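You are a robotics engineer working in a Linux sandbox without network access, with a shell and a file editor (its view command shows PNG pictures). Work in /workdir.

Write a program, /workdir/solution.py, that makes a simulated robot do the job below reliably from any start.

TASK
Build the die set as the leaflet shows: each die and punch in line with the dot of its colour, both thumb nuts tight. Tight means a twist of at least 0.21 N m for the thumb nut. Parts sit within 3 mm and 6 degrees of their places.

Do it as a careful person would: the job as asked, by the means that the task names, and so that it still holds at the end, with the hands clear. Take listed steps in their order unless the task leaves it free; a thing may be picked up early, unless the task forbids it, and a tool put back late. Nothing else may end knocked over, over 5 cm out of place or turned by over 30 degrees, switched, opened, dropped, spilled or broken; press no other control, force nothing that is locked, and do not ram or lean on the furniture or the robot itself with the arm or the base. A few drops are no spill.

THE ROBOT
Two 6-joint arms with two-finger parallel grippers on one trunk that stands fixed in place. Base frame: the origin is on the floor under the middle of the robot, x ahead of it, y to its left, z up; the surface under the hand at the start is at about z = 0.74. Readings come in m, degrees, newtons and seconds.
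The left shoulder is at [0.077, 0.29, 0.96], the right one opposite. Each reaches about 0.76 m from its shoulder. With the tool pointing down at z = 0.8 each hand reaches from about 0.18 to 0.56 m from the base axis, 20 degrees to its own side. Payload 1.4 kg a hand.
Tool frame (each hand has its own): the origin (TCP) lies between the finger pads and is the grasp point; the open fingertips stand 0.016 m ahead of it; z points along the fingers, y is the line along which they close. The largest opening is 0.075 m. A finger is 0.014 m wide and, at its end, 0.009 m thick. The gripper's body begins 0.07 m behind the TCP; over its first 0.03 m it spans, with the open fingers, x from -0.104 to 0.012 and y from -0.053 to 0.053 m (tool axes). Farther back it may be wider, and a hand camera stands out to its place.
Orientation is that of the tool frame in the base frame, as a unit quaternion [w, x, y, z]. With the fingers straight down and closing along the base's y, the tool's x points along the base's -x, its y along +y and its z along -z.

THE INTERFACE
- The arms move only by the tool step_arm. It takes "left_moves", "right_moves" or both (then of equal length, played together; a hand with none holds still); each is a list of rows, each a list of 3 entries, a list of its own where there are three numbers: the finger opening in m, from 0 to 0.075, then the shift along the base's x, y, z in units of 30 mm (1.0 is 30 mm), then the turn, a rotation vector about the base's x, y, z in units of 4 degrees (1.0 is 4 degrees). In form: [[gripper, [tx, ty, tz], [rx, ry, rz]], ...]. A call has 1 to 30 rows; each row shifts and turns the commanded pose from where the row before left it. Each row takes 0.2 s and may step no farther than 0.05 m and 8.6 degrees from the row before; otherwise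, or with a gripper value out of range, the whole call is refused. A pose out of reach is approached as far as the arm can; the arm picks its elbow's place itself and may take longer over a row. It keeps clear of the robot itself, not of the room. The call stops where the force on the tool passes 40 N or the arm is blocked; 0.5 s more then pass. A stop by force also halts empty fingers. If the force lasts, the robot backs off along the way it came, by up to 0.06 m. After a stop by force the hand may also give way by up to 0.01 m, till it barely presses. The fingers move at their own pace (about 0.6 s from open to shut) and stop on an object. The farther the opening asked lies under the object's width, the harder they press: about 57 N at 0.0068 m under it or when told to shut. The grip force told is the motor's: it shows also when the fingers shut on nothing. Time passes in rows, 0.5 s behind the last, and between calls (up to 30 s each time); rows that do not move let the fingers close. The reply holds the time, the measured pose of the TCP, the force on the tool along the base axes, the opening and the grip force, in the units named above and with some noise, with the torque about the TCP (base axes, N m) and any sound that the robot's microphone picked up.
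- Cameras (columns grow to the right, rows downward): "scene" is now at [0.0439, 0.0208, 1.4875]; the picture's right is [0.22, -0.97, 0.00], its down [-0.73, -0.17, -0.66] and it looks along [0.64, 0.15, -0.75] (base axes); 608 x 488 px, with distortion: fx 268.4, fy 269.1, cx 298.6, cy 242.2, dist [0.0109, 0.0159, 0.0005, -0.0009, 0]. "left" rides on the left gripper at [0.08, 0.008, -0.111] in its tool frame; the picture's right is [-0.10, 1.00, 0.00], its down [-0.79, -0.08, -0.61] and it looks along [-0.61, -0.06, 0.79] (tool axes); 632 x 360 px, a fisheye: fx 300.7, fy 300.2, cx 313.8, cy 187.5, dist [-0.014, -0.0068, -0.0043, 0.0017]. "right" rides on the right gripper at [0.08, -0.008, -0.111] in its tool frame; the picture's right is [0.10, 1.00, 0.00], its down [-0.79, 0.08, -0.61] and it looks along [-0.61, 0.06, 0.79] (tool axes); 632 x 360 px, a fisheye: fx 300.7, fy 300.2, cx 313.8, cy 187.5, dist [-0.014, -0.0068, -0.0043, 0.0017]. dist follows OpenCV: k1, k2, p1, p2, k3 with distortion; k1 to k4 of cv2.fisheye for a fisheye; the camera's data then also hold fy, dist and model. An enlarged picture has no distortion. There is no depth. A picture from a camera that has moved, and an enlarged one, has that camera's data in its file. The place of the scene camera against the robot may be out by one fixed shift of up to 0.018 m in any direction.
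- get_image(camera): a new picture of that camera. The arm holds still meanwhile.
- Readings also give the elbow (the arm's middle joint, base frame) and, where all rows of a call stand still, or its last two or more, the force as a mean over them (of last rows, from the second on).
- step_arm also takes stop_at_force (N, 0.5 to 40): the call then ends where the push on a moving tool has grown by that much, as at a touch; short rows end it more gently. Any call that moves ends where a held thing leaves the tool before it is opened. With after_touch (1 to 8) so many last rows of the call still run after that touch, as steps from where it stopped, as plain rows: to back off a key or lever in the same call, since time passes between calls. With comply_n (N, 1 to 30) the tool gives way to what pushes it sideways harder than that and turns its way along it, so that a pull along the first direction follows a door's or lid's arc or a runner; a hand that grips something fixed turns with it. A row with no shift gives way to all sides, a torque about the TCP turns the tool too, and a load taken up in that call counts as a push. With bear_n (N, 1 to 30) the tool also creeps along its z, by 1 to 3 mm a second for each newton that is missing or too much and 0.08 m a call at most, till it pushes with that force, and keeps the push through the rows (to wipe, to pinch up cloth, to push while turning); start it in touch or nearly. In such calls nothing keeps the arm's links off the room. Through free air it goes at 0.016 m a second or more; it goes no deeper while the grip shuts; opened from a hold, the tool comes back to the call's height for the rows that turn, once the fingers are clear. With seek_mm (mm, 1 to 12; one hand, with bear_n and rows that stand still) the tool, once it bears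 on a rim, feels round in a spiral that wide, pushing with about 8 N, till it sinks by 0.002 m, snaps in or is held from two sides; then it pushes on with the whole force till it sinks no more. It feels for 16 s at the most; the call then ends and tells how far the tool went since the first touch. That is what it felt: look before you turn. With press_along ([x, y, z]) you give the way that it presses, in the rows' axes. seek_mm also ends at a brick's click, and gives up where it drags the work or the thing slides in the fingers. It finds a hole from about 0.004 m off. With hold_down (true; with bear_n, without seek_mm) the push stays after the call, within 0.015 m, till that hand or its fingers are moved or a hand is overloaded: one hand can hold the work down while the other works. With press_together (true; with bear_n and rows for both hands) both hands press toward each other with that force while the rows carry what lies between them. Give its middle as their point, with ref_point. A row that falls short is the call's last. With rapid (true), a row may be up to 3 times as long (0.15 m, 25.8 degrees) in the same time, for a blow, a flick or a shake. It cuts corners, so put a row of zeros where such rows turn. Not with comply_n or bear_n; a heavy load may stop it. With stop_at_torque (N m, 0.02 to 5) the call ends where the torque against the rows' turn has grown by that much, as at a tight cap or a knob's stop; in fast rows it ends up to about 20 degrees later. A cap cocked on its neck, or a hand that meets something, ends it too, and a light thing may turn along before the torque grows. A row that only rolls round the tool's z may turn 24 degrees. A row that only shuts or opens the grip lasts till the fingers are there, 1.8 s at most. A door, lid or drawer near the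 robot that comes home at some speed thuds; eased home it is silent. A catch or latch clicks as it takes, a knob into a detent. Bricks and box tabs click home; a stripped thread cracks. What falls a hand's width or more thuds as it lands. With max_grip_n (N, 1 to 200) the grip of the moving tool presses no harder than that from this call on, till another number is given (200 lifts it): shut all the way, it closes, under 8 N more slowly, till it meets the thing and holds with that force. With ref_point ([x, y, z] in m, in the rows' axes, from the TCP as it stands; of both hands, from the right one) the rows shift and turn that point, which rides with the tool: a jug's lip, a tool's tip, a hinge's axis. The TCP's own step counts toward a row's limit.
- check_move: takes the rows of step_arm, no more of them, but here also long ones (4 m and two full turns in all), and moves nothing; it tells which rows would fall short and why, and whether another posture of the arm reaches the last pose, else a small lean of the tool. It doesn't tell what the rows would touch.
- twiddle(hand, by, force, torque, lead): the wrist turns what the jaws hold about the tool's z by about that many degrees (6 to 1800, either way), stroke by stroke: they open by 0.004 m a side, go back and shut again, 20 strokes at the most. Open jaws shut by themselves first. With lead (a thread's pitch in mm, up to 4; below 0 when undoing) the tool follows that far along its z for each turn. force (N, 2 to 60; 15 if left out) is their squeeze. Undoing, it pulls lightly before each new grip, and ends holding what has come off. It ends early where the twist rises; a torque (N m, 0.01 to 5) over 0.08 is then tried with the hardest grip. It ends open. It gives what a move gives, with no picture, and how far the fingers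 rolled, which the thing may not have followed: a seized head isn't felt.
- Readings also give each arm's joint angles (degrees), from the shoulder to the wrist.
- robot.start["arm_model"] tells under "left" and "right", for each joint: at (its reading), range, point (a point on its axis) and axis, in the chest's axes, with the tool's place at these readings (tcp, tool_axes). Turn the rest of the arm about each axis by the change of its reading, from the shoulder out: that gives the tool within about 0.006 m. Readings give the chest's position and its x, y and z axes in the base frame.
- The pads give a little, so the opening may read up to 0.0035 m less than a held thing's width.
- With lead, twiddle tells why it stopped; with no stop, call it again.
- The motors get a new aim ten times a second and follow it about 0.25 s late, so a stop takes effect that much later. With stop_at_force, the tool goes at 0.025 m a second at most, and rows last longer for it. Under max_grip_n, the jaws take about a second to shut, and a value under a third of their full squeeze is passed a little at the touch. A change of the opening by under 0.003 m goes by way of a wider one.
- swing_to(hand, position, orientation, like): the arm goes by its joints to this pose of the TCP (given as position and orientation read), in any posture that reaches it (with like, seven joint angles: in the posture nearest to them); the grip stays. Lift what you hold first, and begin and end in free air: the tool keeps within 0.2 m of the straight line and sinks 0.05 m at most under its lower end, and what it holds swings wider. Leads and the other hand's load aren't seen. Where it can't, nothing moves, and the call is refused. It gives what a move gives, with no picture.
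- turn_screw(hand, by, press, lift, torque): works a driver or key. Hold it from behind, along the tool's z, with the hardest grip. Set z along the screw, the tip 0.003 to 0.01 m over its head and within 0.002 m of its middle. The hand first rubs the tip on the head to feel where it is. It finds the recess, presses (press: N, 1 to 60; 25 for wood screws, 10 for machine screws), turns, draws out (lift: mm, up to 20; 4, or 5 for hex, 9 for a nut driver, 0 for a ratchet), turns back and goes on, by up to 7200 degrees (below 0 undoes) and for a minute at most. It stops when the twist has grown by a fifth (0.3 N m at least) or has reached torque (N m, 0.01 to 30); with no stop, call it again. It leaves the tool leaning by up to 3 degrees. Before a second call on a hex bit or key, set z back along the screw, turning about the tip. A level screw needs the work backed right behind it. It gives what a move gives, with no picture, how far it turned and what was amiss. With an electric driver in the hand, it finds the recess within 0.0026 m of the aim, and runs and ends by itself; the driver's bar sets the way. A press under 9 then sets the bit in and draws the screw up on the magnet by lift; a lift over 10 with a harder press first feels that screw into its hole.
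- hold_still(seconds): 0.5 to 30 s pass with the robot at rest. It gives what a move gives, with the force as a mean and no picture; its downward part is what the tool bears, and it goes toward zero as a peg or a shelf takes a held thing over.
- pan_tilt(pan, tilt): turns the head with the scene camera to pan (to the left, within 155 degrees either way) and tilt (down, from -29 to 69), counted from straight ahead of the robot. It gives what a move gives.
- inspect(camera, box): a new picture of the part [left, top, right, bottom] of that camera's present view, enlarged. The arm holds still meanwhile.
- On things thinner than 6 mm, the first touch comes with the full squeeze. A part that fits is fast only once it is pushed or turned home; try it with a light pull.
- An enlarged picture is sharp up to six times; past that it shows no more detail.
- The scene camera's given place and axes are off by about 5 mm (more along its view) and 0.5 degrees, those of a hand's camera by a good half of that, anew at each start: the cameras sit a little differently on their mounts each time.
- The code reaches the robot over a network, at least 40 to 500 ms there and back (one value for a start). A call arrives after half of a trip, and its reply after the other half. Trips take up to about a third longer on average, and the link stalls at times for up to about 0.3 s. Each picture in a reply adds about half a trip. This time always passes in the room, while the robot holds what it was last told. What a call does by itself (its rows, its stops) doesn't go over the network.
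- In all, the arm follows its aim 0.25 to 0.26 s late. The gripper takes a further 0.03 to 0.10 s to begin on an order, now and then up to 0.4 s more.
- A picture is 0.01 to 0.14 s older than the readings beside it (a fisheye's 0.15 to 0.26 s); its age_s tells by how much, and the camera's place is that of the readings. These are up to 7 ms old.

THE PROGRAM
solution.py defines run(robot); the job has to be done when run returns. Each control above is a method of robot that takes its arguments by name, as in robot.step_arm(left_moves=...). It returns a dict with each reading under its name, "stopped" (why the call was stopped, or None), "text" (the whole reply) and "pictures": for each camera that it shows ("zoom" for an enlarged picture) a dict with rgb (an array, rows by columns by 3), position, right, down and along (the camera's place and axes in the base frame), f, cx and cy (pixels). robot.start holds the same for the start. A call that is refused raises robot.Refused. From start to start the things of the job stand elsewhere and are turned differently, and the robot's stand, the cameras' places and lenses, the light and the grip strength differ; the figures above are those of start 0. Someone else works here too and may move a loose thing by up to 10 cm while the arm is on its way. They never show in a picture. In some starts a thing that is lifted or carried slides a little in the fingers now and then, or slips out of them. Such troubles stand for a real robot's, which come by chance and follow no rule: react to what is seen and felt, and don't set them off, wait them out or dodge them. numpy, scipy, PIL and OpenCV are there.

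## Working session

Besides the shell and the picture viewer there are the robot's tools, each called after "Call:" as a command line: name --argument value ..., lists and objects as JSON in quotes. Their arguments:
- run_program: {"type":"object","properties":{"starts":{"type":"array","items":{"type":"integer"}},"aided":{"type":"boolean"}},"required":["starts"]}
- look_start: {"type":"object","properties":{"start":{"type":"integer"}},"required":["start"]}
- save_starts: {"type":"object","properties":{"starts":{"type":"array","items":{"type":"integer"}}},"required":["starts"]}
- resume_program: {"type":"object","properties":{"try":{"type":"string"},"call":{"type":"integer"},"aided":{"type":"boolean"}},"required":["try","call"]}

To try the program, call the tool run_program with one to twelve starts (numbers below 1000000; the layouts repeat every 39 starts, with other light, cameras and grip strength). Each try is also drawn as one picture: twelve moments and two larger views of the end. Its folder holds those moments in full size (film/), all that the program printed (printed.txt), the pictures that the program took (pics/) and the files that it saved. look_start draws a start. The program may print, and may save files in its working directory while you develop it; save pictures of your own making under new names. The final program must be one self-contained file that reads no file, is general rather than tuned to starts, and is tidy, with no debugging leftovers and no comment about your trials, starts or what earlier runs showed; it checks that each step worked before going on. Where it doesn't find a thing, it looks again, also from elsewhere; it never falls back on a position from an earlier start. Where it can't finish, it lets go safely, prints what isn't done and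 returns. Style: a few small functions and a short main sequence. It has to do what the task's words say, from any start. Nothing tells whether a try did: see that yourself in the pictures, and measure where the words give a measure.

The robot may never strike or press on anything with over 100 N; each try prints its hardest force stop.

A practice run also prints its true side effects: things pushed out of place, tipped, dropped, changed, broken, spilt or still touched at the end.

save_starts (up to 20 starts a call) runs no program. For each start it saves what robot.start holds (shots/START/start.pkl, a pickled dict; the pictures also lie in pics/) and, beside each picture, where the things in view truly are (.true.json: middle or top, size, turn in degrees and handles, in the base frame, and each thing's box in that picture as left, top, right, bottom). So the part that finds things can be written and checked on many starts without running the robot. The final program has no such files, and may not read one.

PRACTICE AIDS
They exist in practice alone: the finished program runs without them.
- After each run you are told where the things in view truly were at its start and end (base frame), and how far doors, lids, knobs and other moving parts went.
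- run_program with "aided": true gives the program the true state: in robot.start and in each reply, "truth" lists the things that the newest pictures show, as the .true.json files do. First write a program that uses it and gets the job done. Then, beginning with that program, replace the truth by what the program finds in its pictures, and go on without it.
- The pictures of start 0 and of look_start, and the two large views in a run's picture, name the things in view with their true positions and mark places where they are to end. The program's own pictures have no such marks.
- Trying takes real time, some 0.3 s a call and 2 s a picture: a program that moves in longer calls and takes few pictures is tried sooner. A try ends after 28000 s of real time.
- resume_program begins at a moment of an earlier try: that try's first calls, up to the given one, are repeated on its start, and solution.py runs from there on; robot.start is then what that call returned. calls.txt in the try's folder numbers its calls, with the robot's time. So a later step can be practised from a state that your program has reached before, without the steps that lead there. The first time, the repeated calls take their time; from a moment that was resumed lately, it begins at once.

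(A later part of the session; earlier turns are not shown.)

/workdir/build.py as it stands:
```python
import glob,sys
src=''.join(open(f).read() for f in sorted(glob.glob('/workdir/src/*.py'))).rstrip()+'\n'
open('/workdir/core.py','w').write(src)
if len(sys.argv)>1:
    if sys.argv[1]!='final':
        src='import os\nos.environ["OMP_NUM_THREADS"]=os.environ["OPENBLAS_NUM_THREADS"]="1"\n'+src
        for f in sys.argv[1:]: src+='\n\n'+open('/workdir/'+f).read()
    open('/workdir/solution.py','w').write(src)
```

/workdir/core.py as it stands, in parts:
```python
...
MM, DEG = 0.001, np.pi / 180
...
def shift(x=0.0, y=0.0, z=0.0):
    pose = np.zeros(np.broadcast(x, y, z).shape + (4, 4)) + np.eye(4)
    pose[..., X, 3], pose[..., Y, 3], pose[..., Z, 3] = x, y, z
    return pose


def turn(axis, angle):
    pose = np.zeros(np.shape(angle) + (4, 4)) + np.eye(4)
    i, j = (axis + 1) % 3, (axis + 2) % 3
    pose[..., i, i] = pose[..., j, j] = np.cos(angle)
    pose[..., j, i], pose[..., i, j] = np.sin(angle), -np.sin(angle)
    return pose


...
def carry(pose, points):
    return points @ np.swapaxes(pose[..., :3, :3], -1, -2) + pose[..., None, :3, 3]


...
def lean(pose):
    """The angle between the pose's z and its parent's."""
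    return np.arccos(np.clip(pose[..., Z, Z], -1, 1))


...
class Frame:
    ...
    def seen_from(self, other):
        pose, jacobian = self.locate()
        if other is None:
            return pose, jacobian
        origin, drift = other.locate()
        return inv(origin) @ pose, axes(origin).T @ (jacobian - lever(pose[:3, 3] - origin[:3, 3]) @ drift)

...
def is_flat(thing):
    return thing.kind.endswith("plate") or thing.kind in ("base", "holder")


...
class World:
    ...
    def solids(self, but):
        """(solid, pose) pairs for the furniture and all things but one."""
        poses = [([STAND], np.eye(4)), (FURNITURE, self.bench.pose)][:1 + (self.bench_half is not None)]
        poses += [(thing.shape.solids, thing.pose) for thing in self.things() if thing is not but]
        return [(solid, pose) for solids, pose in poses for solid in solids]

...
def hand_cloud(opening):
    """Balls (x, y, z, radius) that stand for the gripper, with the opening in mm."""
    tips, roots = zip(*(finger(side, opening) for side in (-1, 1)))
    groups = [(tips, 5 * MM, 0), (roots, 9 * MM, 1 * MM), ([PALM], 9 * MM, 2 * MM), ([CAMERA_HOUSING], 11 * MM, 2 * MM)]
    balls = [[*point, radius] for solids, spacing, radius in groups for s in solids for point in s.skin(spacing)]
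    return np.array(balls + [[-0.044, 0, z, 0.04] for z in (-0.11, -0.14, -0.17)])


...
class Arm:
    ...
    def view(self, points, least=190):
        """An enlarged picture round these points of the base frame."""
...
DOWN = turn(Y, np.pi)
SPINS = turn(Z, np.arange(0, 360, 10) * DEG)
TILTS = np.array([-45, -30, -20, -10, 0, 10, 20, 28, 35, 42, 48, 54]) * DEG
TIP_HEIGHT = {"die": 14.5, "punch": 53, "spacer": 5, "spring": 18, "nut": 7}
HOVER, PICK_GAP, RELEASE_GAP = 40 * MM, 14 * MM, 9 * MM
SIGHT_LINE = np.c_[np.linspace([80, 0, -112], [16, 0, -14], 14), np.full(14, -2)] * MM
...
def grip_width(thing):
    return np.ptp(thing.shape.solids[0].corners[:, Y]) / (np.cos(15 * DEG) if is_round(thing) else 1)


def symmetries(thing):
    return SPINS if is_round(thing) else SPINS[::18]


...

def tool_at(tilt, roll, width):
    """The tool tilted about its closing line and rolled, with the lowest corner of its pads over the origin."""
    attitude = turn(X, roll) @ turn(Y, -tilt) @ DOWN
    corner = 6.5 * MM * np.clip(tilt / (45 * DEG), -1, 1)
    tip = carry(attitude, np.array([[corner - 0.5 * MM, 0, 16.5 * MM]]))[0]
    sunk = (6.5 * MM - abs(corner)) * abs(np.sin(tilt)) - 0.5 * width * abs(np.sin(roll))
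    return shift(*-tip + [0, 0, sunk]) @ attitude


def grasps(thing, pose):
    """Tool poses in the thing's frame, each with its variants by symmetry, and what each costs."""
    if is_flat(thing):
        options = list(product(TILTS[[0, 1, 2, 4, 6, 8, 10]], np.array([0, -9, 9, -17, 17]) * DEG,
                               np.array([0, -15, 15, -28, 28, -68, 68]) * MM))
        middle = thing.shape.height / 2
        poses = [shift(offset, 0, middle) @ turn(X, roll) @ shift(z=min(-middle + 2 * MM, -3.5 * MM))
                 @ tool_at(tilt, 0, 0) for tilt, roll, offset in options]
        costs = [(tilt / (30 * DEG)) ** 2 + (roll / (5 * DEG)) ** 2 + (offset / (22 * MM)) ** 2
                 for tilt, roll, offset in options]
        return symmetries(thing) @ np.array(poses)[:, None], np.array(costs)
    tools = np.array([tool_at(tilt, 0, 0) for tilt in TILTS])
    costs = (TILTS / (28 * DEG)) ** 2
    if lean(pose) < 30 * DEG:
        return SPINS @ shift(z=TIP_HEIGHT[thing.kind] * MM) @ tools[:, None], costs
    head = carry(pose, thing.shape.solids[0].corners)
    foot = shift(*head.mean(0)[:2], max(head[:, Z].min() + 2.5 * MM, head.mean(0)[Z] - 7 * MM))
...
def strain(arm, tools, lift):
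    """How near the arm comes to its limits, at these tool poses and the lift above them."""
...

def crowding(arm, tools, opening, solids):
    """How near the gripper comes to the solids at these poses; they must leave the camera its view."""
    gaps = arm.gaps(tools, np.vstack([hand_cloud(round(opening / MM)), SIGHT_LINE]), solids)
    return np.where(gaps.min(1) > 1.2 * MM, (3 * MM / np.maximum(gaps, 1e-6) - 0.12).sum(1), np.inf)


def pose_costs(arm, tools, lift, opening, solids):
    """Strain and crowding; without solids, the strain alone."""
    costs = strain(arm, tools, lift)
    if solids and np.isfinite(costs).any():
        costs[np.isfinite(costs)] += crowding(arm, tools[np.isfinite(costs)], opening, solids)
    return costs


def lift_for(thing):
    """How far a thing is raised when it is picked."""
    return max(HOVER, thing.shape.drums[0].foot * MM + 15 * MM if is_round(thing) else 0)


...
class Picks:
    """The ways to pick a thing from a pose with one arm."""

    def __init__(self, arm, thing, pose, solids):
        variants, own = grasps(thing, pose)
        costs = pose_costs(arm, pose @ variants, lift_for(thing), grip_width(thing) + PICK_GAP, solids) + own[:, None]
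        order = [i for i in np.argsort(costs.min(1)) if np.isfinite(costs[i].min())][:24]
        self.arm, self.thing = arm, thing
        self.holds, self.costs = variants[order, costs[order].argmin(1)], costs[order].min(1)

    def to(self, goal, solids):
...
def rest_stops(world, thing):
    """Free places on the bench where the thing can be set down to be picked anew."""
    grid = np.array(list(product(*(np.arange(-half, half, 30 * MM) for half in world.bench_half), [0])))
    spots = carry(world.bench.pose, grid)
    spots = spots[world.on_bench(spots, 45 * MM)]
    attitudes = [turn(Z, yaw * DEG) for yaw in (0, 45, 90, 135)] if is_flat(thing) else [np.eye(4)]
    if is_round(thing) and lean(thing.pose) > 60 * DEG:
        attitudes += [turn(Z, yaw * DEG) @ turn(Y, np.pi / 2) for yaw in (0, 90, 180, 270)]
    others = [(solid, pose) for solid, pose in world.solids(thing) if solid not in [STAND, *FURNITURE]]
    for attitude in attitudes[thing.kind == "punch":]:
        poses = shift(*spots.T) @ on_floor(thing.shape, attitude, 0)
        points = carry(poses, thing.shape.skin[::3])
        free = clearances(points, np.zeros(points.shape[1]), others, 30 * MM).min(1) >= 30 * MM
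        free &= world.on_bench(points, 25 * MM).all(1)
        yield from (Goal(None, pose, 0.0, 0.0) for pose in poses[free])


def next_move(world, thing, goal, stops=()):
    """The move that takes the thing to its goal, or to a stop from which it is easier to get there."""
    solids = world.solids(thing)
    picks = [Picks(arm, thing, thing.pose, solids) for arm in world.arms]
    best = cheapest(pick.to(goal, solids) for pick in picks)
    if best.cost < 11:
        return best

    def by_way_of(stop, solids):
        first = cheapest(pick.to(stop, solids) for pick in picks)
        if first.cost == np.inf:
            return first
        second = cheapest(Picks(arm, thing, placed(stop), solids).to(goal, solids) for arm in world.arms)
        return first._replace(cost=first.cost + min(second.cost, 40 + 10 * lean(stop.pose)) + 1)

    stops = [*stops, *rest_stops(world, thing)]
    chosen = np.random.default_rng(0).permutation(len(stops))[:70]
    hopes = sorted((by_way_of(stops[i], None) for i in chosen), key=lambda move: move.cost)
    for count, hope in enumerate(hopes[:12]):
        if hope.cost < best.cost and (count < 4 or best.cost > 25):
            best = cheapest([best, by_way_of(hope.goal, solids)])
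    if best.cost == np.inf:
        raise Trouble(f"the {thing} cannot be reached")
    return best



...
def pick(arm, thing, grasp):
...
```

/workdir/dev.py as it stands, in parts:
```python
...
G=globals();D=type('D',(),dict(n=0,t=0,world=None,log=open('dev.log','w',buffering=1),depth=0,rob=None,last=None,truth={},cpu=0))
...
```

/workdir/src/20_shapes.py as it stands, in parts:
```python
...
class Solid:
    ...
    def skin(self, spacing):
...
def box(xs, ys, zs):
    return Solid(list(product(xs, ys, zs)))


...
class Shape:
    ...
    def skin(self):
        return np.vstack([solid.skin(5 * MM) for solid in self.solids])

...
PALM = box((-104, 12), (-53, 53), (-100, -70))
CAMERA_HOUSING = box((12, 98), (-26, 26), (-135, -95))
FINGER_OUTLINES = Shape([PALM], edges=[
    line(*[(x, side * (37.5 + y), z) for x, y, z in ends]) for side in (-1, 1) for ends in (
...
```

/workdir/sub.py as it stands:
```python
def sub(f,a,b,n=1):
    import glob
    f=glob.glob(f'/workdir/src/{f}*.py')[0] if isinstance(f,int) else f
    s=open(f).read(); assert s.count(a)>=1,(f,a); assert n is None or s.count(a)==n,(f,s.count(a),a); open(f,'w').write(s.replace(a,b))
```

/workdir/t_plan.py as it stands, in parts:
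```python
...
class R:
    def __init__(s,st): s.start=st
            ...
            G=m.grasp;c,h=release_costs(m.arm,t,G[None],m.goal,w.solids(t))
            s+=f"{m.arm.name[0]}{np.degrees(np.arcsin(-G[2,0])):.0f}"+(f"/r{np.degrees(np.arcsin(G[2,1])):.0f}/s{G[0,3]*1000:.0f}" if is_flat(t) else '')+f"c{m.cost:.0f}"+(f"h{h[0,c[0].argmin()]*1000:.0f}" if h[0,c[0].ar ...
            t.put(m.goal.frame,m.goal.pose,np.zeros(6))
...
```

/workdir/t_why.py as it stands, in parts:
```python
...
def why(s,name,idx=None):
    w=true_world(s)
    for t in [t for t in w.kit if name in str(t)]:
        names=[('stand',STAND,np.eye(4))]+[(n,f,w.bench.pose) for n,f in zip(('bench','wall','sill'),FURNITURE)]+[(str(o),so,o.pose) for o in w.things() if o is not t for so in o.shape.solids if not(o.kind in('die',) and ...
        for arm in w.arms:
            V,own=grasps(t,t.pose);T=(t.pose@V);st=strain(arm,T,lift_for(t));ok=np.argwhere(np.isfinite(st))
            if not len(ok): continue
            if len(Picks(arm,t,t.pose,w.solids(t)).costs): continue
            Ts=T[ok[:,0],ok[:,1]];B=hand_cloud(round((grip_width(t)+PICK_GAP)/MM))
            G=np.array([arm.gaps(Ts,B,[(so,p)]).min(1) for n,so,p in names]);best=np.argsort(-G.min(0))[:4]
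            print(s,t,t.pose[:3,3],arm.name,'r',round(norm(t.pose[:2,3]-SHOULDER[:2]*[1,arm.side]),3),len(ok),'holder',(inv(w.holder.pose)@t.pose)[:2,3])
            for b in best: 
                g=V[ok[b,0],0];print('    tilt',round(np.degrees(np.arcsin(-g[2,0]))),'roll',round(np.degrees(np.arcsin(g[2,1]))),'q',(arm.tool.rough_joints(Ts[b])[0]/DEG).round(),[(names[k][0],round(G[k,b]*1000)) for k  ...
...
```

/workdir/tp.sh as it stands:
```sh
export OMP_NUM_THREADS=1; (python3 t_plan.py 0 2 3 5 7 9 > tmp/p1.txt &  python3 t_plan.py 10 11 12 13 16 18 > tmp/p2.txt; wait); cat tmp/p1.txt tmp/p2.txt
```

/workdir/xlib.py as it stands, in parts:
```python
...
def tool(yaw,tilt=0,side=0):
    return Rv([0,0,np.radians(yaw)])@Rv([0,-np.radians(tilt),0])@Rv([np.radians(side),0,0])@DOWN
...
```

```bash
cd /workdir
python3 - <<'E'
from sub import sub
sub(20,'''CAMERA_HOUSING = box((12, 98), (-26, 26), (-135, -95))
''','')
sub(60,'''    groups = [(tips, 5 * MM, 0), (roots, 9 * MM, 1 * MM), ([PALM], 9 * MM, 2 * MM), ([CAMERA_HOUSING], 11 * MM, 2 * MM)]
    balls = [[*point, radius] for solids, spacing, radius in groups for s in solids for point in s.skin(spacing)]
    return np.array(balls + [[-0.044, 0, z, 0.04] for z in (-0.11, -0.14, -0.17)])
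''','''    groups = [(tips, 5 * MM, 0), (roots, 9 * MM, 1 * MM), ([PALM], 9 * MM, 2 * MM)]
    balls = [[*point, radius] for solids, spacing, radius in groups for s in solids for point in s.skin(spacing)]
    camera = [[88, y, -121, 17] for y in (-7, 7)] + [[x, 0, -123, 11] for x in range(0, 80, 13)]
    return np.vstack([balls, np.array(camera + [[-44, 0, z, 40] for z in (-115, -140, -170)]) * MM])
''')
sub(70,'''def tool_at(tilt, roll, width):
    """The tool tilted about its closing line and rolled, with the lowest corner of its pads over the origin."""
    attitude = turn(X, roll) @ turn(Y, -tilt) @ DOWN
    corner = 6.5 * MM * np.clip(tilt / (45 * DEG), -1, 1)
    tip = carry(attitude, np.array([[corner - 0.5 * MM, 0, 16.5 * MM]]))[0]
    sunk = (6.5 * MM - abs(corner)) * abs(np.sin(tilt)) - 0.5 * width * abs(np.sin(roll))
    return shift(*-tip + [0, 0, sunk]) @ attitude


def grasps(thing, pose):
    """Tool poses in the thing's frame, each with its variants by symmetry, and what each costs."""
    if is_flat(thing):
        options = list(product(TILTS[[0, 1, 2, 4, 6, 8, 10]], np.array([0, -9, 9, -17, 17]) * DEG,
                               np.array([0, -15, 15, -28, 28, -68, 68]) * MM))
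        middle = thing.shape.height / 2
        poses = [shift(offset, 0, middle) @ turn(X, roll) @ shift(z=min(-middle + 2 * MM, -3.5 * MM))
                 @ tool_at(tilt, 0, 0) for tilt, roll, offset in options]
        costs = [(tilt / (30 * DEG)) ** 2 + (roll / (5 * DEG)) ** 2 + (offset / (22 * MM)) ** 2
                 for tilt, roll, offset in options]
        return symmetries(thing) @ np.array(poses)[:, None], np.array(costs)
    tools = np.array([tool_at(tilt, 0, 0) for tilt in TILTS])
    costs = (TILTS / (28 * DEG)) ** 2
    if lean(pose) < 30 * DEG:
        return SPINS @ shift(z=TIP_HEIGHT[thing.kind] * MM) @ tools[:, None], costs
''','''def tilted(tilts):
    """The tool tilted about its closing line, with the lowest corners of its pads level with the origin."""
    corner = 6.5 * MM * np.clip(tilts / (45 * DEG), -1, 1)
    raised = shift(z=(6.5 * MM - np.abs(corner)) * np.abs(np.sin(tilts)))
    return raised @ turn(Y, -tilts) @ DOWN @ shift(0.5 * MM - corner, 0, -16.5 * MM)


def grid(*ranges):
    return np.array(list(product(*ranges)), float).T


def plate_grasps(thing, finely):
    tilts, rolls, offsets = (grid(range(-48, 55, 6), range(-20, 21, 4), range(-72, 73, 9)) if finely else
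                             grid((-30, -20, -10, 0, 10, 20, 35), (0, -7, 7), (0, -15, 15, -28, 28)))
    middle = thing.shape.height / 2
    poses = (shift(offsets * MM, 0, middle) @ turn(X, rolls * DEG) @ shift(z=min(2 * MM - middle, -3.5 * MM))
             @ tilted(tilts * DEG))
    return SPINS[::18] @ poses[:, None], (tilts / 30) ** 2 + (rolls / 5) ** 2 + (offsets / 22) ** 2


def upright_grasps(thing, finely):
    tilts, rolls = grid(range(-57, 64, 3), range(-24, 25, 6)) if finely else grid(TILTS / DEG, [0])
    head, slant = thing.shape.drums[0], np.abs(np.sin(rolls * DEG))
    tips = np.minimum(TIP_HEIGHT[thing.kind] + 25 * slant, head.top - 3.5 - head.radius * slant)
    poses = turn(Z, (tilts + rolls) % 10 * DEG) @ shift(z=tips * MM) @ turn(X, rolls * DEG) @ tilted(tilts * DEG)
    return SPINS @ poses[:, None], (tilts / 28) ** 2 + (rolls / 7) ** 2


def grasps(thing, pose, finely):
    """Tool poses in the thing's frame, each with its variants by symmetry, and what each costs."""
    if is_flat(thing):
        return plate_grasps(thing, finely)
    if lean(pose) < 30 * DEG:
        return upright_grasps(thing, finely)
    tools, costs = tilted(TILTS), (TILTS / (28 * DEG)) ** 2
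''')
sub(70,'''def crowding(arm, tools, opening, solids):
    """How near the gripper comes to the solids at these poses; they must leave the camera its view."""
    gaps = arm.gaps(tools, np.vstack([hand_cloud(round(opening / MM)), SIGHT_LINE]), solids)
    return np.where(gaps.min(1) > 1.2 * MM, (3 * MM / np.maximum(gaps, 1e-6) - 0.12).sum(1), np.inf)


def pose_costs(arm, tools, lift, opening, solids):
    """Strain and crowding; without solids, the strain alone."""
    costs = strain(arm, tools, lift)
    if solids and np.isfinite(costs).any():
        costs[np.isfinite(costs)] += crowding(arm, tools[np.isfinite(costs)], opening, solids)
    return costs
''','''def pose_costs(arm, tools, lift, opening, solids):
    """The strain, and how near the solids come to the gripper and to its camera's line of sight."""
    costs = strain(arm, tools, lift)
    balls = np.vstack([SIGHT_LINE, hand_cloud(round(opening / MM))])
    some = np.vstack([balls[::12], balls[-12:]])
    for height, cloud, weight in ((0, some, 0), (lift, some, 0), (0, balls, 1)) if solids else ():
        rest = np.isfinite(costs)
        gaps = arm.gaps(shift(z=height) @ tools[rest], cloud, solids)
        crowding = (3 * MM / np.maximum(gaps, 1e-6) - 0.12).sum(1)
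        costs[rest] += np.where(gaps.min(1) > 1.2 * MM, weight * crowding, np.inf)
    return costs
''')
sub(70,'''    def __init__(self, arm, thing, pose, solids):
        variants, own = grasps(thing, pose)
        costs = pose_costs(arm, pose @ variants, lift_for(thing), grip_width(thing) + PICK_GAP, solids) + own[:, None]
        order = [i for i in np.argsort(costs.min(1)) if np.isfinite(costs[i].min())][:24]
        self.arm, self.thing = arm, thing
        self.holds, self.costs = variants[order, costs[order].argmin(1)], costs[order].min(1)
''','''    def __init__(self, arm, thing, pose, solids, finely=False):
        self.arm, self.thing = arm, thing
        if arm.held is thing and pose is None:
            self.holds, self.costs = arm.tool.seen_from(thing)[0][None], np.zeros(1)
            return
        variants, own = grasps(thing, pose, finely)
        costs = pose_costs(arm, pose @ variants, lift_for(thing), grip_width(thing) + PICK_GAP, solids) + own[:, None]
        order = [i for i in np.argsort(costs.min(1))[:24] if np.isfinite(costs[i].min())]
        self.holds, self.costs = variants[order, costs[order].argmin(1)], costs[order].min(1)
''')
sub(70,'''    picks = [Picks(arm, thing, thing.pose, solids) for arm in world.arms]
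''','''    picks = [Picks(arm, thing, None, solids) for arm in world.arms if arm.held is thing]
    if not picks:
        picks = [Picks(arm, thing, thing.pose, solids) for arm in world.arms]
        if min(pick.costs.min(initial=np.inf) for pick in picks) > 6:
            picks += [Picks(arm, thing, thing.pose, solids, finely=True) for arm in world.arms]
''')
sub(70,"    grid = np.array(list(product(*(np.arange(-half, half, 30 * MM) for half in world.bench_half), [0])))\n    spots = carry(world.bench.pose, grid)\n","    spots = carry(world.bench.pose, grid(*(np.arange(-half, half, 30 * MM) for half in world.bench_half), [0]).T)\n")
sub('t_why.py','grasps(t,t.pose)','grasps(t,t.pose,True)')
sub('t_why.py',"if len(Picks(arm,t,t.pose,w.solids(t)).costs): continue","if len(Picks(arm,t,t.pose,w.solids(t),True).costs): continue")
sub('t_plan.py',"if is_flat(t) else '')","if is_flat(t) else f\"/r{np.degrees(np.arcsin(G[2,1])):.0f}\"*bool(abs(G[2,1])>.01))")
E
python3 build.py; rm tmp/w*.pkl; bash tp.sh
```

```text
0 13s reddie:r28c11h7 | yeldie:r10c11 l28c8h5 | bludie:r42c13 l-10c7h7 | brospa:r42c9h15 | brospa:r54c11 l0c4h30 | grepun:r42c12 | redpun:r35c10 | yelpun:r35c11 | blupun:r-45c13
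2 15s gredie:r28c8 l-10c4 | reddie:r10c10 l-20c7h7 | yeldie:r10c11 l10c7h7 | bludie:r0c9 l-10c7h7 | grepun:r42c12 | redpun:r35c11 | yelpun:r42c12 | blupun:r48c14
3 5s yeldie:l28c9h5
5 12s gredie:r57/r-6c12 l-10c4 | yeldie:r10c11 l10c7h7 | brospa:r28c8 l0c3h30 | brospa:r42c9 | purspr:r28c5 l0c1 | grepun:l35c9 | redpun:l48c13 | blupun:l42c12
7 8s gredie:l42c10 | yeldie:l-30c10h5 | bludie:r0c9 l-10c7h7 | brospa:r42c10 | purspr:l48c10
9 9s purspr:r54c7 l0c1
10 6s 
11 14s reddie:r10c10 l-20c7h7 | yeldie:r10c11 l10c8h7 | bludie:r0c9 l-10c7h7 | purspr:r53/r-18c15 l0c1 | grepun:r42c12 | redpun:r42c12 | yelpun:r35c11h3 | blupun:r-45c14 | blanut:FAIL
12 12s gredie:r54/r6c12 l-10c4 | yeldie:l28c11h5 | bludie:r48c13 l-10c7h7 | purspr:r35c5 l0c2 | purspr:r48c9 | redpun:l35c11 | blupun:l28c9
13 14s gredie:l42c10 | reddie:r20c11 l10c7h7 | yeldie:r10c11 l10c7h7 | bludie:r10c9 l-10c7h7 | purspr:r20c4 l0c2 | grepun:r48c17h3 | redpun:r42c16h1 | yelpun:r48c15h3 | blupun:r54c17h1 | blanut:r33c7 l0c2
16 9s yeldie:l28c9h5 | bludie:r0c10 l-10c7h7 | brospa:l42c10h15 | purspr:r28c5 l0c2 | silpun:FAIL
18 11s gredie:r48c9 l-10c4 | yeldie:l28c10h2 | bludie:r10c9 l-10c7h7 | redpun:l42c11 | blupun:l35c10
```

```bash
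cd /workdir && ls && wc -l src/*
```

```text
build.py
c1.py
c2.py
core.py
dev.py
devlib.py
dv.py
g1.py
g2.py
g3.py
j1.py
j10.py
j2.py
j3.py
j4.py
j5.py
j6.py
j7.py
j8.py
j9.py
k1.py
k2.py
kin.py
l1.py
mont.py
pics
resume.txt
runs
s1.py
s2.py
shots
solution.py
src
start0
sub.py
t1.py
t2.py
t3.py
t_mask.py
t_plan.py
t_survey.py
t_why.py
tmp
tp.sh
vlib.py
x1.py
x10.py
x11.py
x2.py
x3.py
x3h.py
x4.py
x5.py
x6.py
x7.py
x8.py
x9.py
xlib.py
  149 src/10_geometry.py
  145 src/20_shapes.py
  141 src/30_belief.py
  241 src/40_vision.py
  230 src/50_world.py
  231 src/60_arm.py
  189 src/70_plan.py
  207 src/80_job.py
 1533 total
```

```bash
cd /workdir && cat src/10* src/20* src/30*
```

```text
"""Builds the die set: dies, spacers, stripper plate, springs, punch plate, punches, top plate, nuts.

One Kalman filter holds the poses of all things together with the errors of both arms and all
cameras. Pictures correct it by fitting the edges of simple shapes. Every part is picked and
fitted under the eye of the hand camera, and checked before the next one is begun.
"""
from collections import namedtuple
from functools import cache, cached_property
from itertools import permutations, product

import cv2
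import numpy as np
from numpy.linalg import inv, norm
from scipy.spatial import ConvexHull
from scipy.spatial.transform import Rotation

MM, DEG = 0.001, np.pi / 180
X, Y, Z = 0, 1, 2
BENCH_Z = 0.74


class Trouble(Exception):
    """A step did not work."""


# ---------------------------------------------------------------- poses (4 x 4, or stacks of them)

def shift(x=0.0, y=0.0, z=0.0):
    pose = np.zeros(np.broadcast(x, y, z).shape + (4, 4)) + np.eye(4)
    pose[..., X, 3], pose[..., Y, 3], pose[..., Z, 3] = x, y, z
    return pose


def turn(axis, angle):
    pose = np.zeros(np.shape(angle) + (4, 4)) + np.eye(4)
    i, j = (axis + 1) % 3, (axis + 2) % 3
    pose[..., i, i] = pose[..., j, j] = np.cos(angle)
    pose[..., j, i], pose[..., i, j] = np.sin(angle), -np.sin(angle)
    return pose


def make_pose(position, rotation):
    pose = shift(*position)
    pose[:3, :3] = rotation.as_matrix()
    return pose


def nudge(pose, twist):
    """The pose shifted by twist[:3] and turned about its own origin by twist[3:]."""
    moved = shift(*(pose[:3, 3] + twist[:3]))
    moved[:3, :3] = cv2.Rodrigues(np.asarray(twist[3:], float))[0] @ pose[:3, :3]
    return moved


def gap(goal, pose):
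    """The twist that nudges the pose to the goal."""
    spin = Rotation.from_matrix(goal[:3, :3] @ pose[:3, :3].T).as_rotvec()
    return np.r_[goal[:3, 3] - pose[:3, 3], spin]


def carry(pose, points):
    return points @ np.swapaxes(pose[..., :3, :3], -1, -2) + pose[..., None, :3, 3]


def lever(arm):
    """Maps a body's twist about one point to its twist about the point that far from it."""
    matrix = np.eye(6)
    matrix[:3, 3:] = [[0, arm[2], -arm[1]], [-arm[2], 0, arm[0]], [arm[1], -arm[0], 0]]
    return matrix


def axes(pose):
    """Maps a twist in the pose's own axes to its parent's axes."""
    matrix = np.zeros((6, 6))
    matrix[:3, :3] = matrix[3:, 3:] = pose[:3, :3]
    return matrix


def heading(pose):
    return np.arctan2(pose[..., Y, X], pose[..., X, X])


def lean(pose):
    """The angle between the pose's z and its parent's."""
    return np.arccos(np.clip(pose[..., Z, Z], -1, 1))


def sigmas(shift_mm, turn_deg):
    return np.r_[np.broadcast_to(shift_mm, 3) * MM, np.broadcast_to(turn_deg, 3) * DEG]


# ---------------------------------------------------------------- kinematics

SIDES = {"left": 1, "right": -1}
JOINT_RANGE = np.array([[-148, 173], [-88, 118], [2, 175], [-88, 88], [2, 178], [-118, 118]]) * DEG
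SHOULDER, SHOULDER_OUT = np.array([0.06, 0.3, 0.96]), 0.02
UPPER_ARM, FOREARM, FOREARM_BEND, WRIST = 0.264, 0.2522, 13.761 * DEG, 0.074
FLANGE_TO_TCP = shift(0.044, 0, 0.1663)


def links(side, q):
    """The frames of the six joints and of the tool."""
    q = np.moveaxis(q, -1, 0)
    frames = [shift(*SHOULDER * [1, side, 1]) @ turn(Z, -side * q[0])]
    for step in (shift(x=SHOULDER_OUT) @ turn(Y, q[1]),
                 shift(z=UPPER_ARM) @ turn(Y, q[2] - FOREARM_BEND),
                 shift(z=FOREARM) @ turn(Y, q[3] + FOREARM_BEND),
                 shift(z=WRIST) @ turn(X, side * (np.pi / 2 - q[4])),
                 turn(Z, -side * q[5]),
                 FLANGE_TO_TCP):
        frames.append(frames[-1] @ step)
    return frames


def joint_twists(side, frames):
    """The tool's twist for each joint's turning, as columns."""
    spins = np.array([frame[:3, axis] * sign for frame, axis, sign
                      in zip(frames, (Z, Y, Y, Y, X, Z), (-side, 1, 1, 1, -side, -side))])
    arms = frames[-1][:3, 3] - np.array([frame[:3, 3] for frame in frames[:6]])
    return np.c_[np.cross(spins, arms), spins].T


def joints_for(side, tool):
    """Joint angles for a tool pose, and the length of reach that is left (below 0: too far)."""
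    wrist = (tool @ inv(FLANGE_TO_TCP))[..., :3, 3] - SHOULDER * [1, side, 1]
    azimuth = np.arctan2(wrist[..., Y], wrist[..., X])
    hand = turn(Z, -azimuth) @ tool
    pitch = np.arctan2(hand[..., X, Z], hand[..., Z, Z]) % (2 * np.pi)
    out = np.hypot(wrist[..., X], wrist[..., Y]) - SHOULDER_OUT - WRIST * np.sin(pitch)
    up = wrist[..., Z] - WRIST * np.cos(pitch)
    span = np.hypot(out, up)
    elbow = np.arccos(np.clip((span ** 2 - UPPER_ARM ** 2 - FOREARM ** 2) / (2 * UPPER_ARM * FOREARM), -1, 1))
    lift = np.arctan2(out, up) - np.arctan2(FOREARM * np.sin(elbow), UPPER_ARM + FOREARM * np.cos(elbow))
    q = [-side * azimuth, lift, elbow + FOREARM_BEND, pitch - lift - elbow - FOREARM_BEND,
         np.pi / 2 + side * np.arcsin(np.clip(hand[..., Y, Z], -1, 1)),
         -side * np.arctan2(hand[..., Y, X], hand[..., Y, Y])]
    return np.stack(q, -1), UPPER_ARM + FOREARM - span


def gravity_torques(side, frames):
    """Roughly what the arm's own weight does at each joint, in N m."""
    places = [frame[:3, 3] for frame in frames]
    middles = [(places[1] + places[2]) / 2, (places[2] + places[3]) / 2, (places[3] + places[4]) / 2,
               places[4], places[5] + 0.076 * frames[5][:3, Z]]
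    weights = np.outer([1.4, 1.0, 0.45, 0.4, 0.9], [0, 0, -9.81])
    spins = joint_twists(side, frames)[3:].T
    return np.array([np.cross(np.array(middles) - places[j], weights)[max(j - 1, 0):].sum(0) @ spins[j]
                     for j in range(6)])


# ---------------------------------------------------------------- shapes (given in mm)

class Solid:
    """A convex body: its corners, its bounding planes and points on its skin."""

    def __init__(self, corners_mm):
        self.corners = np.array(corners_mm, float) * MM
        self.hull = ConvexHull(self.corners)
        planes = np.unique(self.hull.equations.round(6), axis=0)
        self.planes = np.resize(planes, (max(16, len(planes)), 4))

    def skin(self, spacing):
        points = []
        for a, b, c in self.corners[self.hull.simplices]:
            steps = int(max(norm(a - b), norm(b - c), norm(c - a)) / spacing) + 1
            u, v = np.array([(i, j) for i in range(steps + 1) for j in range(steps + 1 - i)]).T / steps
            points.append(a + np.outer(u, b - a) + np.outer(v, c - a))
        points = np.vstack([self.corners] + points)
        return points[np.unique((points / spacing).round(), axis=0, return_index=True)[1]]


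def box(xs, ys, zs):
    return Solid(list(product(xs, ys, zs)))


def ring(radius, z, x=0, y=0, count=28):
    """Points round a level circle and their tangents."""
    angles = (np.arange(count) + 0.5) * 2 * np.pi / count
    cos, sin = np.cos(angles), np.sin(angles)
    return np.c_[x + radius * cos, y + radius * sin, z + 0 * cos] * MM, np.c_[-sin, cos, 0 * cos]


def line(start, end):
    """Points along a straight edge and their tangents."""
    start, end = np.array(start, float), np.array(end, float)
    count = int(np.clip(norm(end - start) / 3, 6, 30))
    along = (np.arange(count)[:, None] + 0.5) / count
    return (start + along * (end - start)) * MM, np.tile((end - start) / norm(end - start), (count, 1))


def rim(half_x, half_y, z, corner=7):
    """The four sides of a level rectangle with rounded corners."""
    x, y = half_x - corner, half_y - corner
    return ([line((-x, s * half_y, z), (x, s * half_y, z)) for s in (-1, 1)]
            + [line((s * half_x, -y, z), (s * half_x, y, z)) for s in (-1, 1)])


Drum = namedtuple("Drum", "radius foot top x", defaults=[0])


class Shape:
    """The solids and edges of a thing, about the middle of its foot. The first solid bears its paint."""

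    def __init__(self, solids=(), drums=(), edges=(), painted=None):
        self.drums, self.edges = drums, list(edges)
        self.solids = list(solids) + [
            Solid(np.vstack([ring(d.radius, z, d.x, count=12)[0] for z in (d.foot, d.top)]) / MM) for d in drums]
        self.corners = np.vstack([solid.corners for solid in self.solids])
        self.height = self.corners[:, Z].max()
        if painted is None:
            size = np.ptp(self.solids[0].corners, axis=0)
            painted = self.solids[0].skin(size.min() / 4)
            painted = painted[painted[:, Z] > size[Z] - MM] if size[Y] > 50 * MM else painted
        self.painted = np.random.default_rng(0).permutation(painted)[:120]

    @cached_property
    def skin(self):
        return np.vstack([solid.skin(5 * MM) for solid in self.solids])

    def outline(self, eye):
        """Points, tangents and edge numbers of the edges, with the drums' flanks as seen from the eye."""
        edges = list(self.edges)
        for d in self.drums:
            x, y = eye[X] / MM - d.x, eye[Y] / MM
            for side in (-1, 1) if np.hypot(x, y) > 1.5 * d.radius else ():
                angle = np.arctan2(y, x) + side * np.arccos(d.radius / np.hypot(x, y))
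                flank = d.x + d.radius * np.cos(angle), d.radius * np.sin(angle)
                edges.append(line((*flank, d.foot + 1), (*flank, d.top - 1)))
        numbers = np.concatenate([np.full(len(points), i) for i, (points, _) in enumerate(edges)])
        return np.vstack([e[0] for e in edges]), np.vstack([e[1] for e in edges]), numbers


STATIONS, PILLARS, DOT_ROW = (-37.5, -12.5, 12.5, 37.5), (-63, 63), -31
HOLDER_SEATS = list(product((-60, -20, 20, 60), (-22, 22)))
BASE_TOP, STUD_TOP, HOLDER_TOP, RAIL_TOP = 24, 128, 58, 12


def plate(thickness, punch_holes):
    holes = [ring(7.4, thickness, x) for x in PILLARS] + [ring(r, thickness, x, count=16) for x, r in punch_holes]
    return Shape([box((-80, 80), (-21, 21), (0, thickness))],
                 edges=rim(79.6, 20.6, thickness) + rim(80, 21, 0.3) + holes)


def sleeve(height):
    return Shape(drums=[Drum(11, 0, height)], edges=[ring(r, z) for r in (11, 7) for z in (0, height)])


def leaflet_border(margin):
    """Points that lie the margin outside the leaflet's foot and its lower sides."""
    y = 211 + margin
    return np.vstack([line((-2 - margin, -y, 3), (-2 - margin, y, 3))[0]]
                     + [line((4, side, 13), (58, side, 101))[0] for side in (-y, y)])


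SHAPES = {
    "base": Shape([box((-85, 85), (-40, 40), (0, BASE_TOP))],
                  [Drum(r, foot, top, x) for x in PILLARS for r, foot, top in ((6, BASE_TOP, 107), (4, 109, STUD_TOP))],
                  rim(84.5, 39.5, BASE_TOP) + [ring(3, STUD_TOP, x, count=12) for x in PILLARS]
                  + [ring(r, BASE_TOP, x, y, 16) for x in STATIONS for r, y in ((8.4, 0), (6, DOT_ROW))]),
    "holder": Shape([box((-82, 82), (-40, 40), (0, HOLDER_TOP))],
                    edges=rim(81.6, 39.6, HOLDER_TOP) + rim(82, 40, 2)),
    "rack": Shape([box((x - 6, x + 6), (-105, 105), (0, RAIL_TOP)) for x in (-50, 50)],
                  edges=[line((x, -100, z), (x, 100, z)) for x in (-56, -44, 44, 56) for z in (0, RAIL_TOP)]),
    "leaflet": Shape([Solid([(x, y, z) for x, z in ((0, 0), (-2, 3), (154, 259), (200, 0)) for y in (-211, 211)])],
                     edges=[line((-2, -205, 3), (-2, 205, 3))]
                     + [line((-2, y, 3), (76, y, 131)) for y in (-211, 211)], painted=leaflet_border(9)),
    "die": Shape(drums=[Drum(9.5, 12, 24), Drum(7, 0, 12)],
                 edges=[ring(9.4, 24), ring(5, 24, count=16), ring(9.5, 12), ring(7, 0)]),
    "punch": Shape(drums=[Drum(7.5, 51, 61), Drum(4, 0, 51)], edges=[ring(7.4, 61), ring(7.5, 51), ring(4, 0)]),
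    "spacer": sleeve(16),
    "spring": sleeve(32),
    "nut": Shape(drums=[Drum(15, 6, 16), Drum(9, 0, 6)],
                 edges=[ring(14.6, 16), ring(4.4, 16, count=16), ring(15, 6), ring(9, 0)]),
    "stripper plate": plate(8, [(x, 4.8) for x in STATIONS]),
    "punch plate": plate(10, [(x, 4.8) for x in STATIONS]),
    "top plate": plate(12, []),
}


@cache
def finger(side, opening):
    """One finger in the tool frame, as two solids, for an opening in mm."""
    def section(z, back, front, thickness):
        return [(x, side * (opening / 2 + y), z) for x in (back, front) for y in (0, thickness)]

    return [Solid(section(16.5, -7, 6.5, 6) + section(-12, -31, 10, 10)),
            Solid(section(-12, -31, 10, 10) + section(-32, -54, 11, 18) + section(-64, -104, 12, 27))]


PALM = box((-104, 12), (-53, 53), (-100, -70))
FINGER_OUTLINES = Shape([PALM], edges=[
    line(*[(x, side * (37.5 + y), z) for x, y, z in ends]) for side in (-1, 1) for ends in (
        [(4, 0, 16.6), (-5, 0, 16.6)], [(-8, 0, 14.5), (-26, 0, -6.5)], [(6.8, 2.4, 12.5), (10, 4.6, -13)])])


# ---------------------------------------------------------------- what is believed, and how surely

class Belief:
    """A Kalman filter over the errors of all frames."""
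    SIZE = 220

    def __init__(self):
        self.mean, self.cov, self.used = np.zeros(self.SIZE), np.zeros((self.SIZE, self.SIZE)), 0

    def add(self, spread, mean=0.0):
        slot = slice(self.used, self.used + len(spread))
        self.used += len(spread)
        self.mean[slot], self.cov[slot, slot] = mean, np.diag(np.square(spread))
        return slot

    def fade(self, slot, keep, spread):
        """Keeps a share of some errors, and adds new doubt to them."""
        self.mean[slot] *= keep
        self.cov[slot] *= np.reshape(keep, (-1, 1))
        self.cov[:, slot] *= keep
        self.cov[slot, slot] += np.diag(np.square(spread))

    def learn(self, jacobian, information, pull):
        """Takes in a measurement of jacobian @ error, given in information form."""
        cross = self.cov @ jacobian.T
        gain = cross @ inv(np.eye(len(pull)) + information @ jacobian @ cross)
        self.mean += gain @ pull
        self.cov -= gain @ information @ cross.T
        self.cov = (self.cov + self.cov.T) / 2


class Frame:
    """An uncertain pose that rides on another one, or stands in the robot's base frame."""

    def __init__(self, belief, parent=None, local=np.eye(4), spread=np.zeros(6)):
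        self.belief, self.parent, self.local, self.slot = belief, parent, local, belief.add(spread)

    def locate(self):
        """The pose in the base frame, and how it depends on the errors."""
        above, jacobian = self.parent.locate() if self.parent else (np.eye(4), np.zeros((6, Belief.SIZE)))
        pose = above @ nudge(self.local, self.belief.mean[self.slot])
        jacobian = lever(pose[:3, 3] - above[:3, 3]) @ jacobian
        jacobian[:, self.slot] += axes(above)
        return pose, jacobian

    @property
    def pose(self):
        return self.locate()[0]

    def seen_from(self, other):
        pose, jacobian = self.locate()
        if other is None:
            return pose, jacobian
        origin, drift = other.locate()
        return inv(origin) @ pose, axes(origin).T @ (jacobian - lever(pose[:3, 3] - origin[:3, 3]) @ drift)

    def doubt(self, other):
        """The covariance of the pose as seen from the other frame."""
        jacobian = self.seen_from(other)[1]
        return jacobian @ self.belief.cov @ jacobian.T

    def put(self, parent, local, spread):
        """Forgets what was known and starts from this pose."""
        self.parent, self.local = parent, local
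        self.belief.fade(self.slot, np.zeros(6), spread)

    def slack(self, spread, pivot=np.zeros(3)):
        """Twists, as columns, by which the frame may have moved about a point in its parent's frame."""
        return lever(self.seen_from(self.parent)[0][:3, 3] - pivot) * spread

    def loosen(self, slack):
        self.belief.cov[self.slot, self.slot] += slack @ slack.T

    def hand_to(self, parent):
        """Lets the frame ride on another parent from now on, keeping what is known."""
        self.local, jacobian = self.seen_from(parent)
        self.parent, change = parent, np.eye(Belief.SIZE)
        change[self.slot] = jacobian
        self.belief.mean[self.slot] = 0
        self.belief.cov = change @ self.belief.cov @ change.T

    def pin(self, other, points, axis, value, spread):
        """Takes in that these points of the frame have that coordinate in the other frame."""
        pose, jacobian = self.seen_from(other)
        places = carry(pose, np.array(points, float))
        rows = np.array([lever(place - pose[:3, 3])[axis] for place in places]) @ jacobian
        self.belief.learn(rows, np.eye(len(rows)) / spread ** 2, (value - places[:, axis]) / spread ** 2)


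class Thing(Frame):
    def __init__(self, belief, kind, paint=None):
        super().__init__(belief)
        self.kind, self.paint, self.shape, self.found = kind, paint, SHAPES[kind], False

    def __str__(self):
        return f"{self.paint} {self.kind}"


class Tool(Frame):
    """A hand's true TCP: the joints as read, plus their offsets, play, sag and a wandering rest."""
    WANDER = 0.13 * DEG

    def __init__(self, belief, side, q):
        super().__init__(belief, spread=sigmas(3, 0.6))
        self.side, self.q, self.way = side, q, np.zeros(6)
        self.offset = belief.add(np.full(6, 2.0 * DEG))
        self.play = belief.add(np.full(6, 0.12 * DEG), -0.2 * DEG)
        self.sag = belief.add(np.array([0, 0.1, 0.1, 0.2, 0.2, 0.2]) * DEG, np.array([0, 0, 0, 0.25, 0, 0]) * DEG)
        self.wander = belief.add(np.full(6, self.WANDER))

    def moved(self, q):
        step = q - self.q
        self.q, self.way = q, np.clip(self.way + step / (0.25 * DEG), -1, 1)
        keep = np.exp(-(np.abs(step) + 0.3 * np.abs(step).max()) / 0.35)
        self.belief.fade(self.wander, keep, self.WANDER * np.sqrt(1 - keep ** 2))

    def locate(self, q=None, way=None):
        q, way = (self.q, self.way) if q is None else (q, way)
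        terms = ((self.offset, 1), (self.wander, 1), (self.play, way),
                 (self.sag, gravity_torques(self.side, links(self.side, q))))
        frames = links(self.side, q + sum(self.belief.mean[slot] * by for slot, by in terms))
        root = shift(*SHOULDER * [1, self.side, 1])
        pose = nudge(root, self.belief.mean[self.slot]) @ inv(root) @ frames[-1]
        jacobian, twists = np.zeros((6, Belief.SIZE)), joint_twists(self.side, frames)
        jacobian[:, self.slot] = lever(pose[:3, 3] - root[:3, 3])
        for slot, by in terms:
            jacobian[:, slot] = twists * by
        return pose, jacobian

    def rough_joints(self, poses):
        """About what the joints read with the tool truly at these poses, and the reach that is left."""
        root, mean = shift(*SHOULDER * [1, self.side, 1]), self.belief.mean
        q, reach = joints_for(self.side, root @ inv(nudge(root, mean[self.slot])) @ poses)
        return q - mean[self.offset], reach

    def exact_joints(self, pose, way):
        """What the joints read with the tool truly at the pose, when they came there that way."""
        aim = self.rough_joints(pose)[0]
        return 2 * aim - self.rough_joints(self.locate(aim, way)[0])[0]
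```

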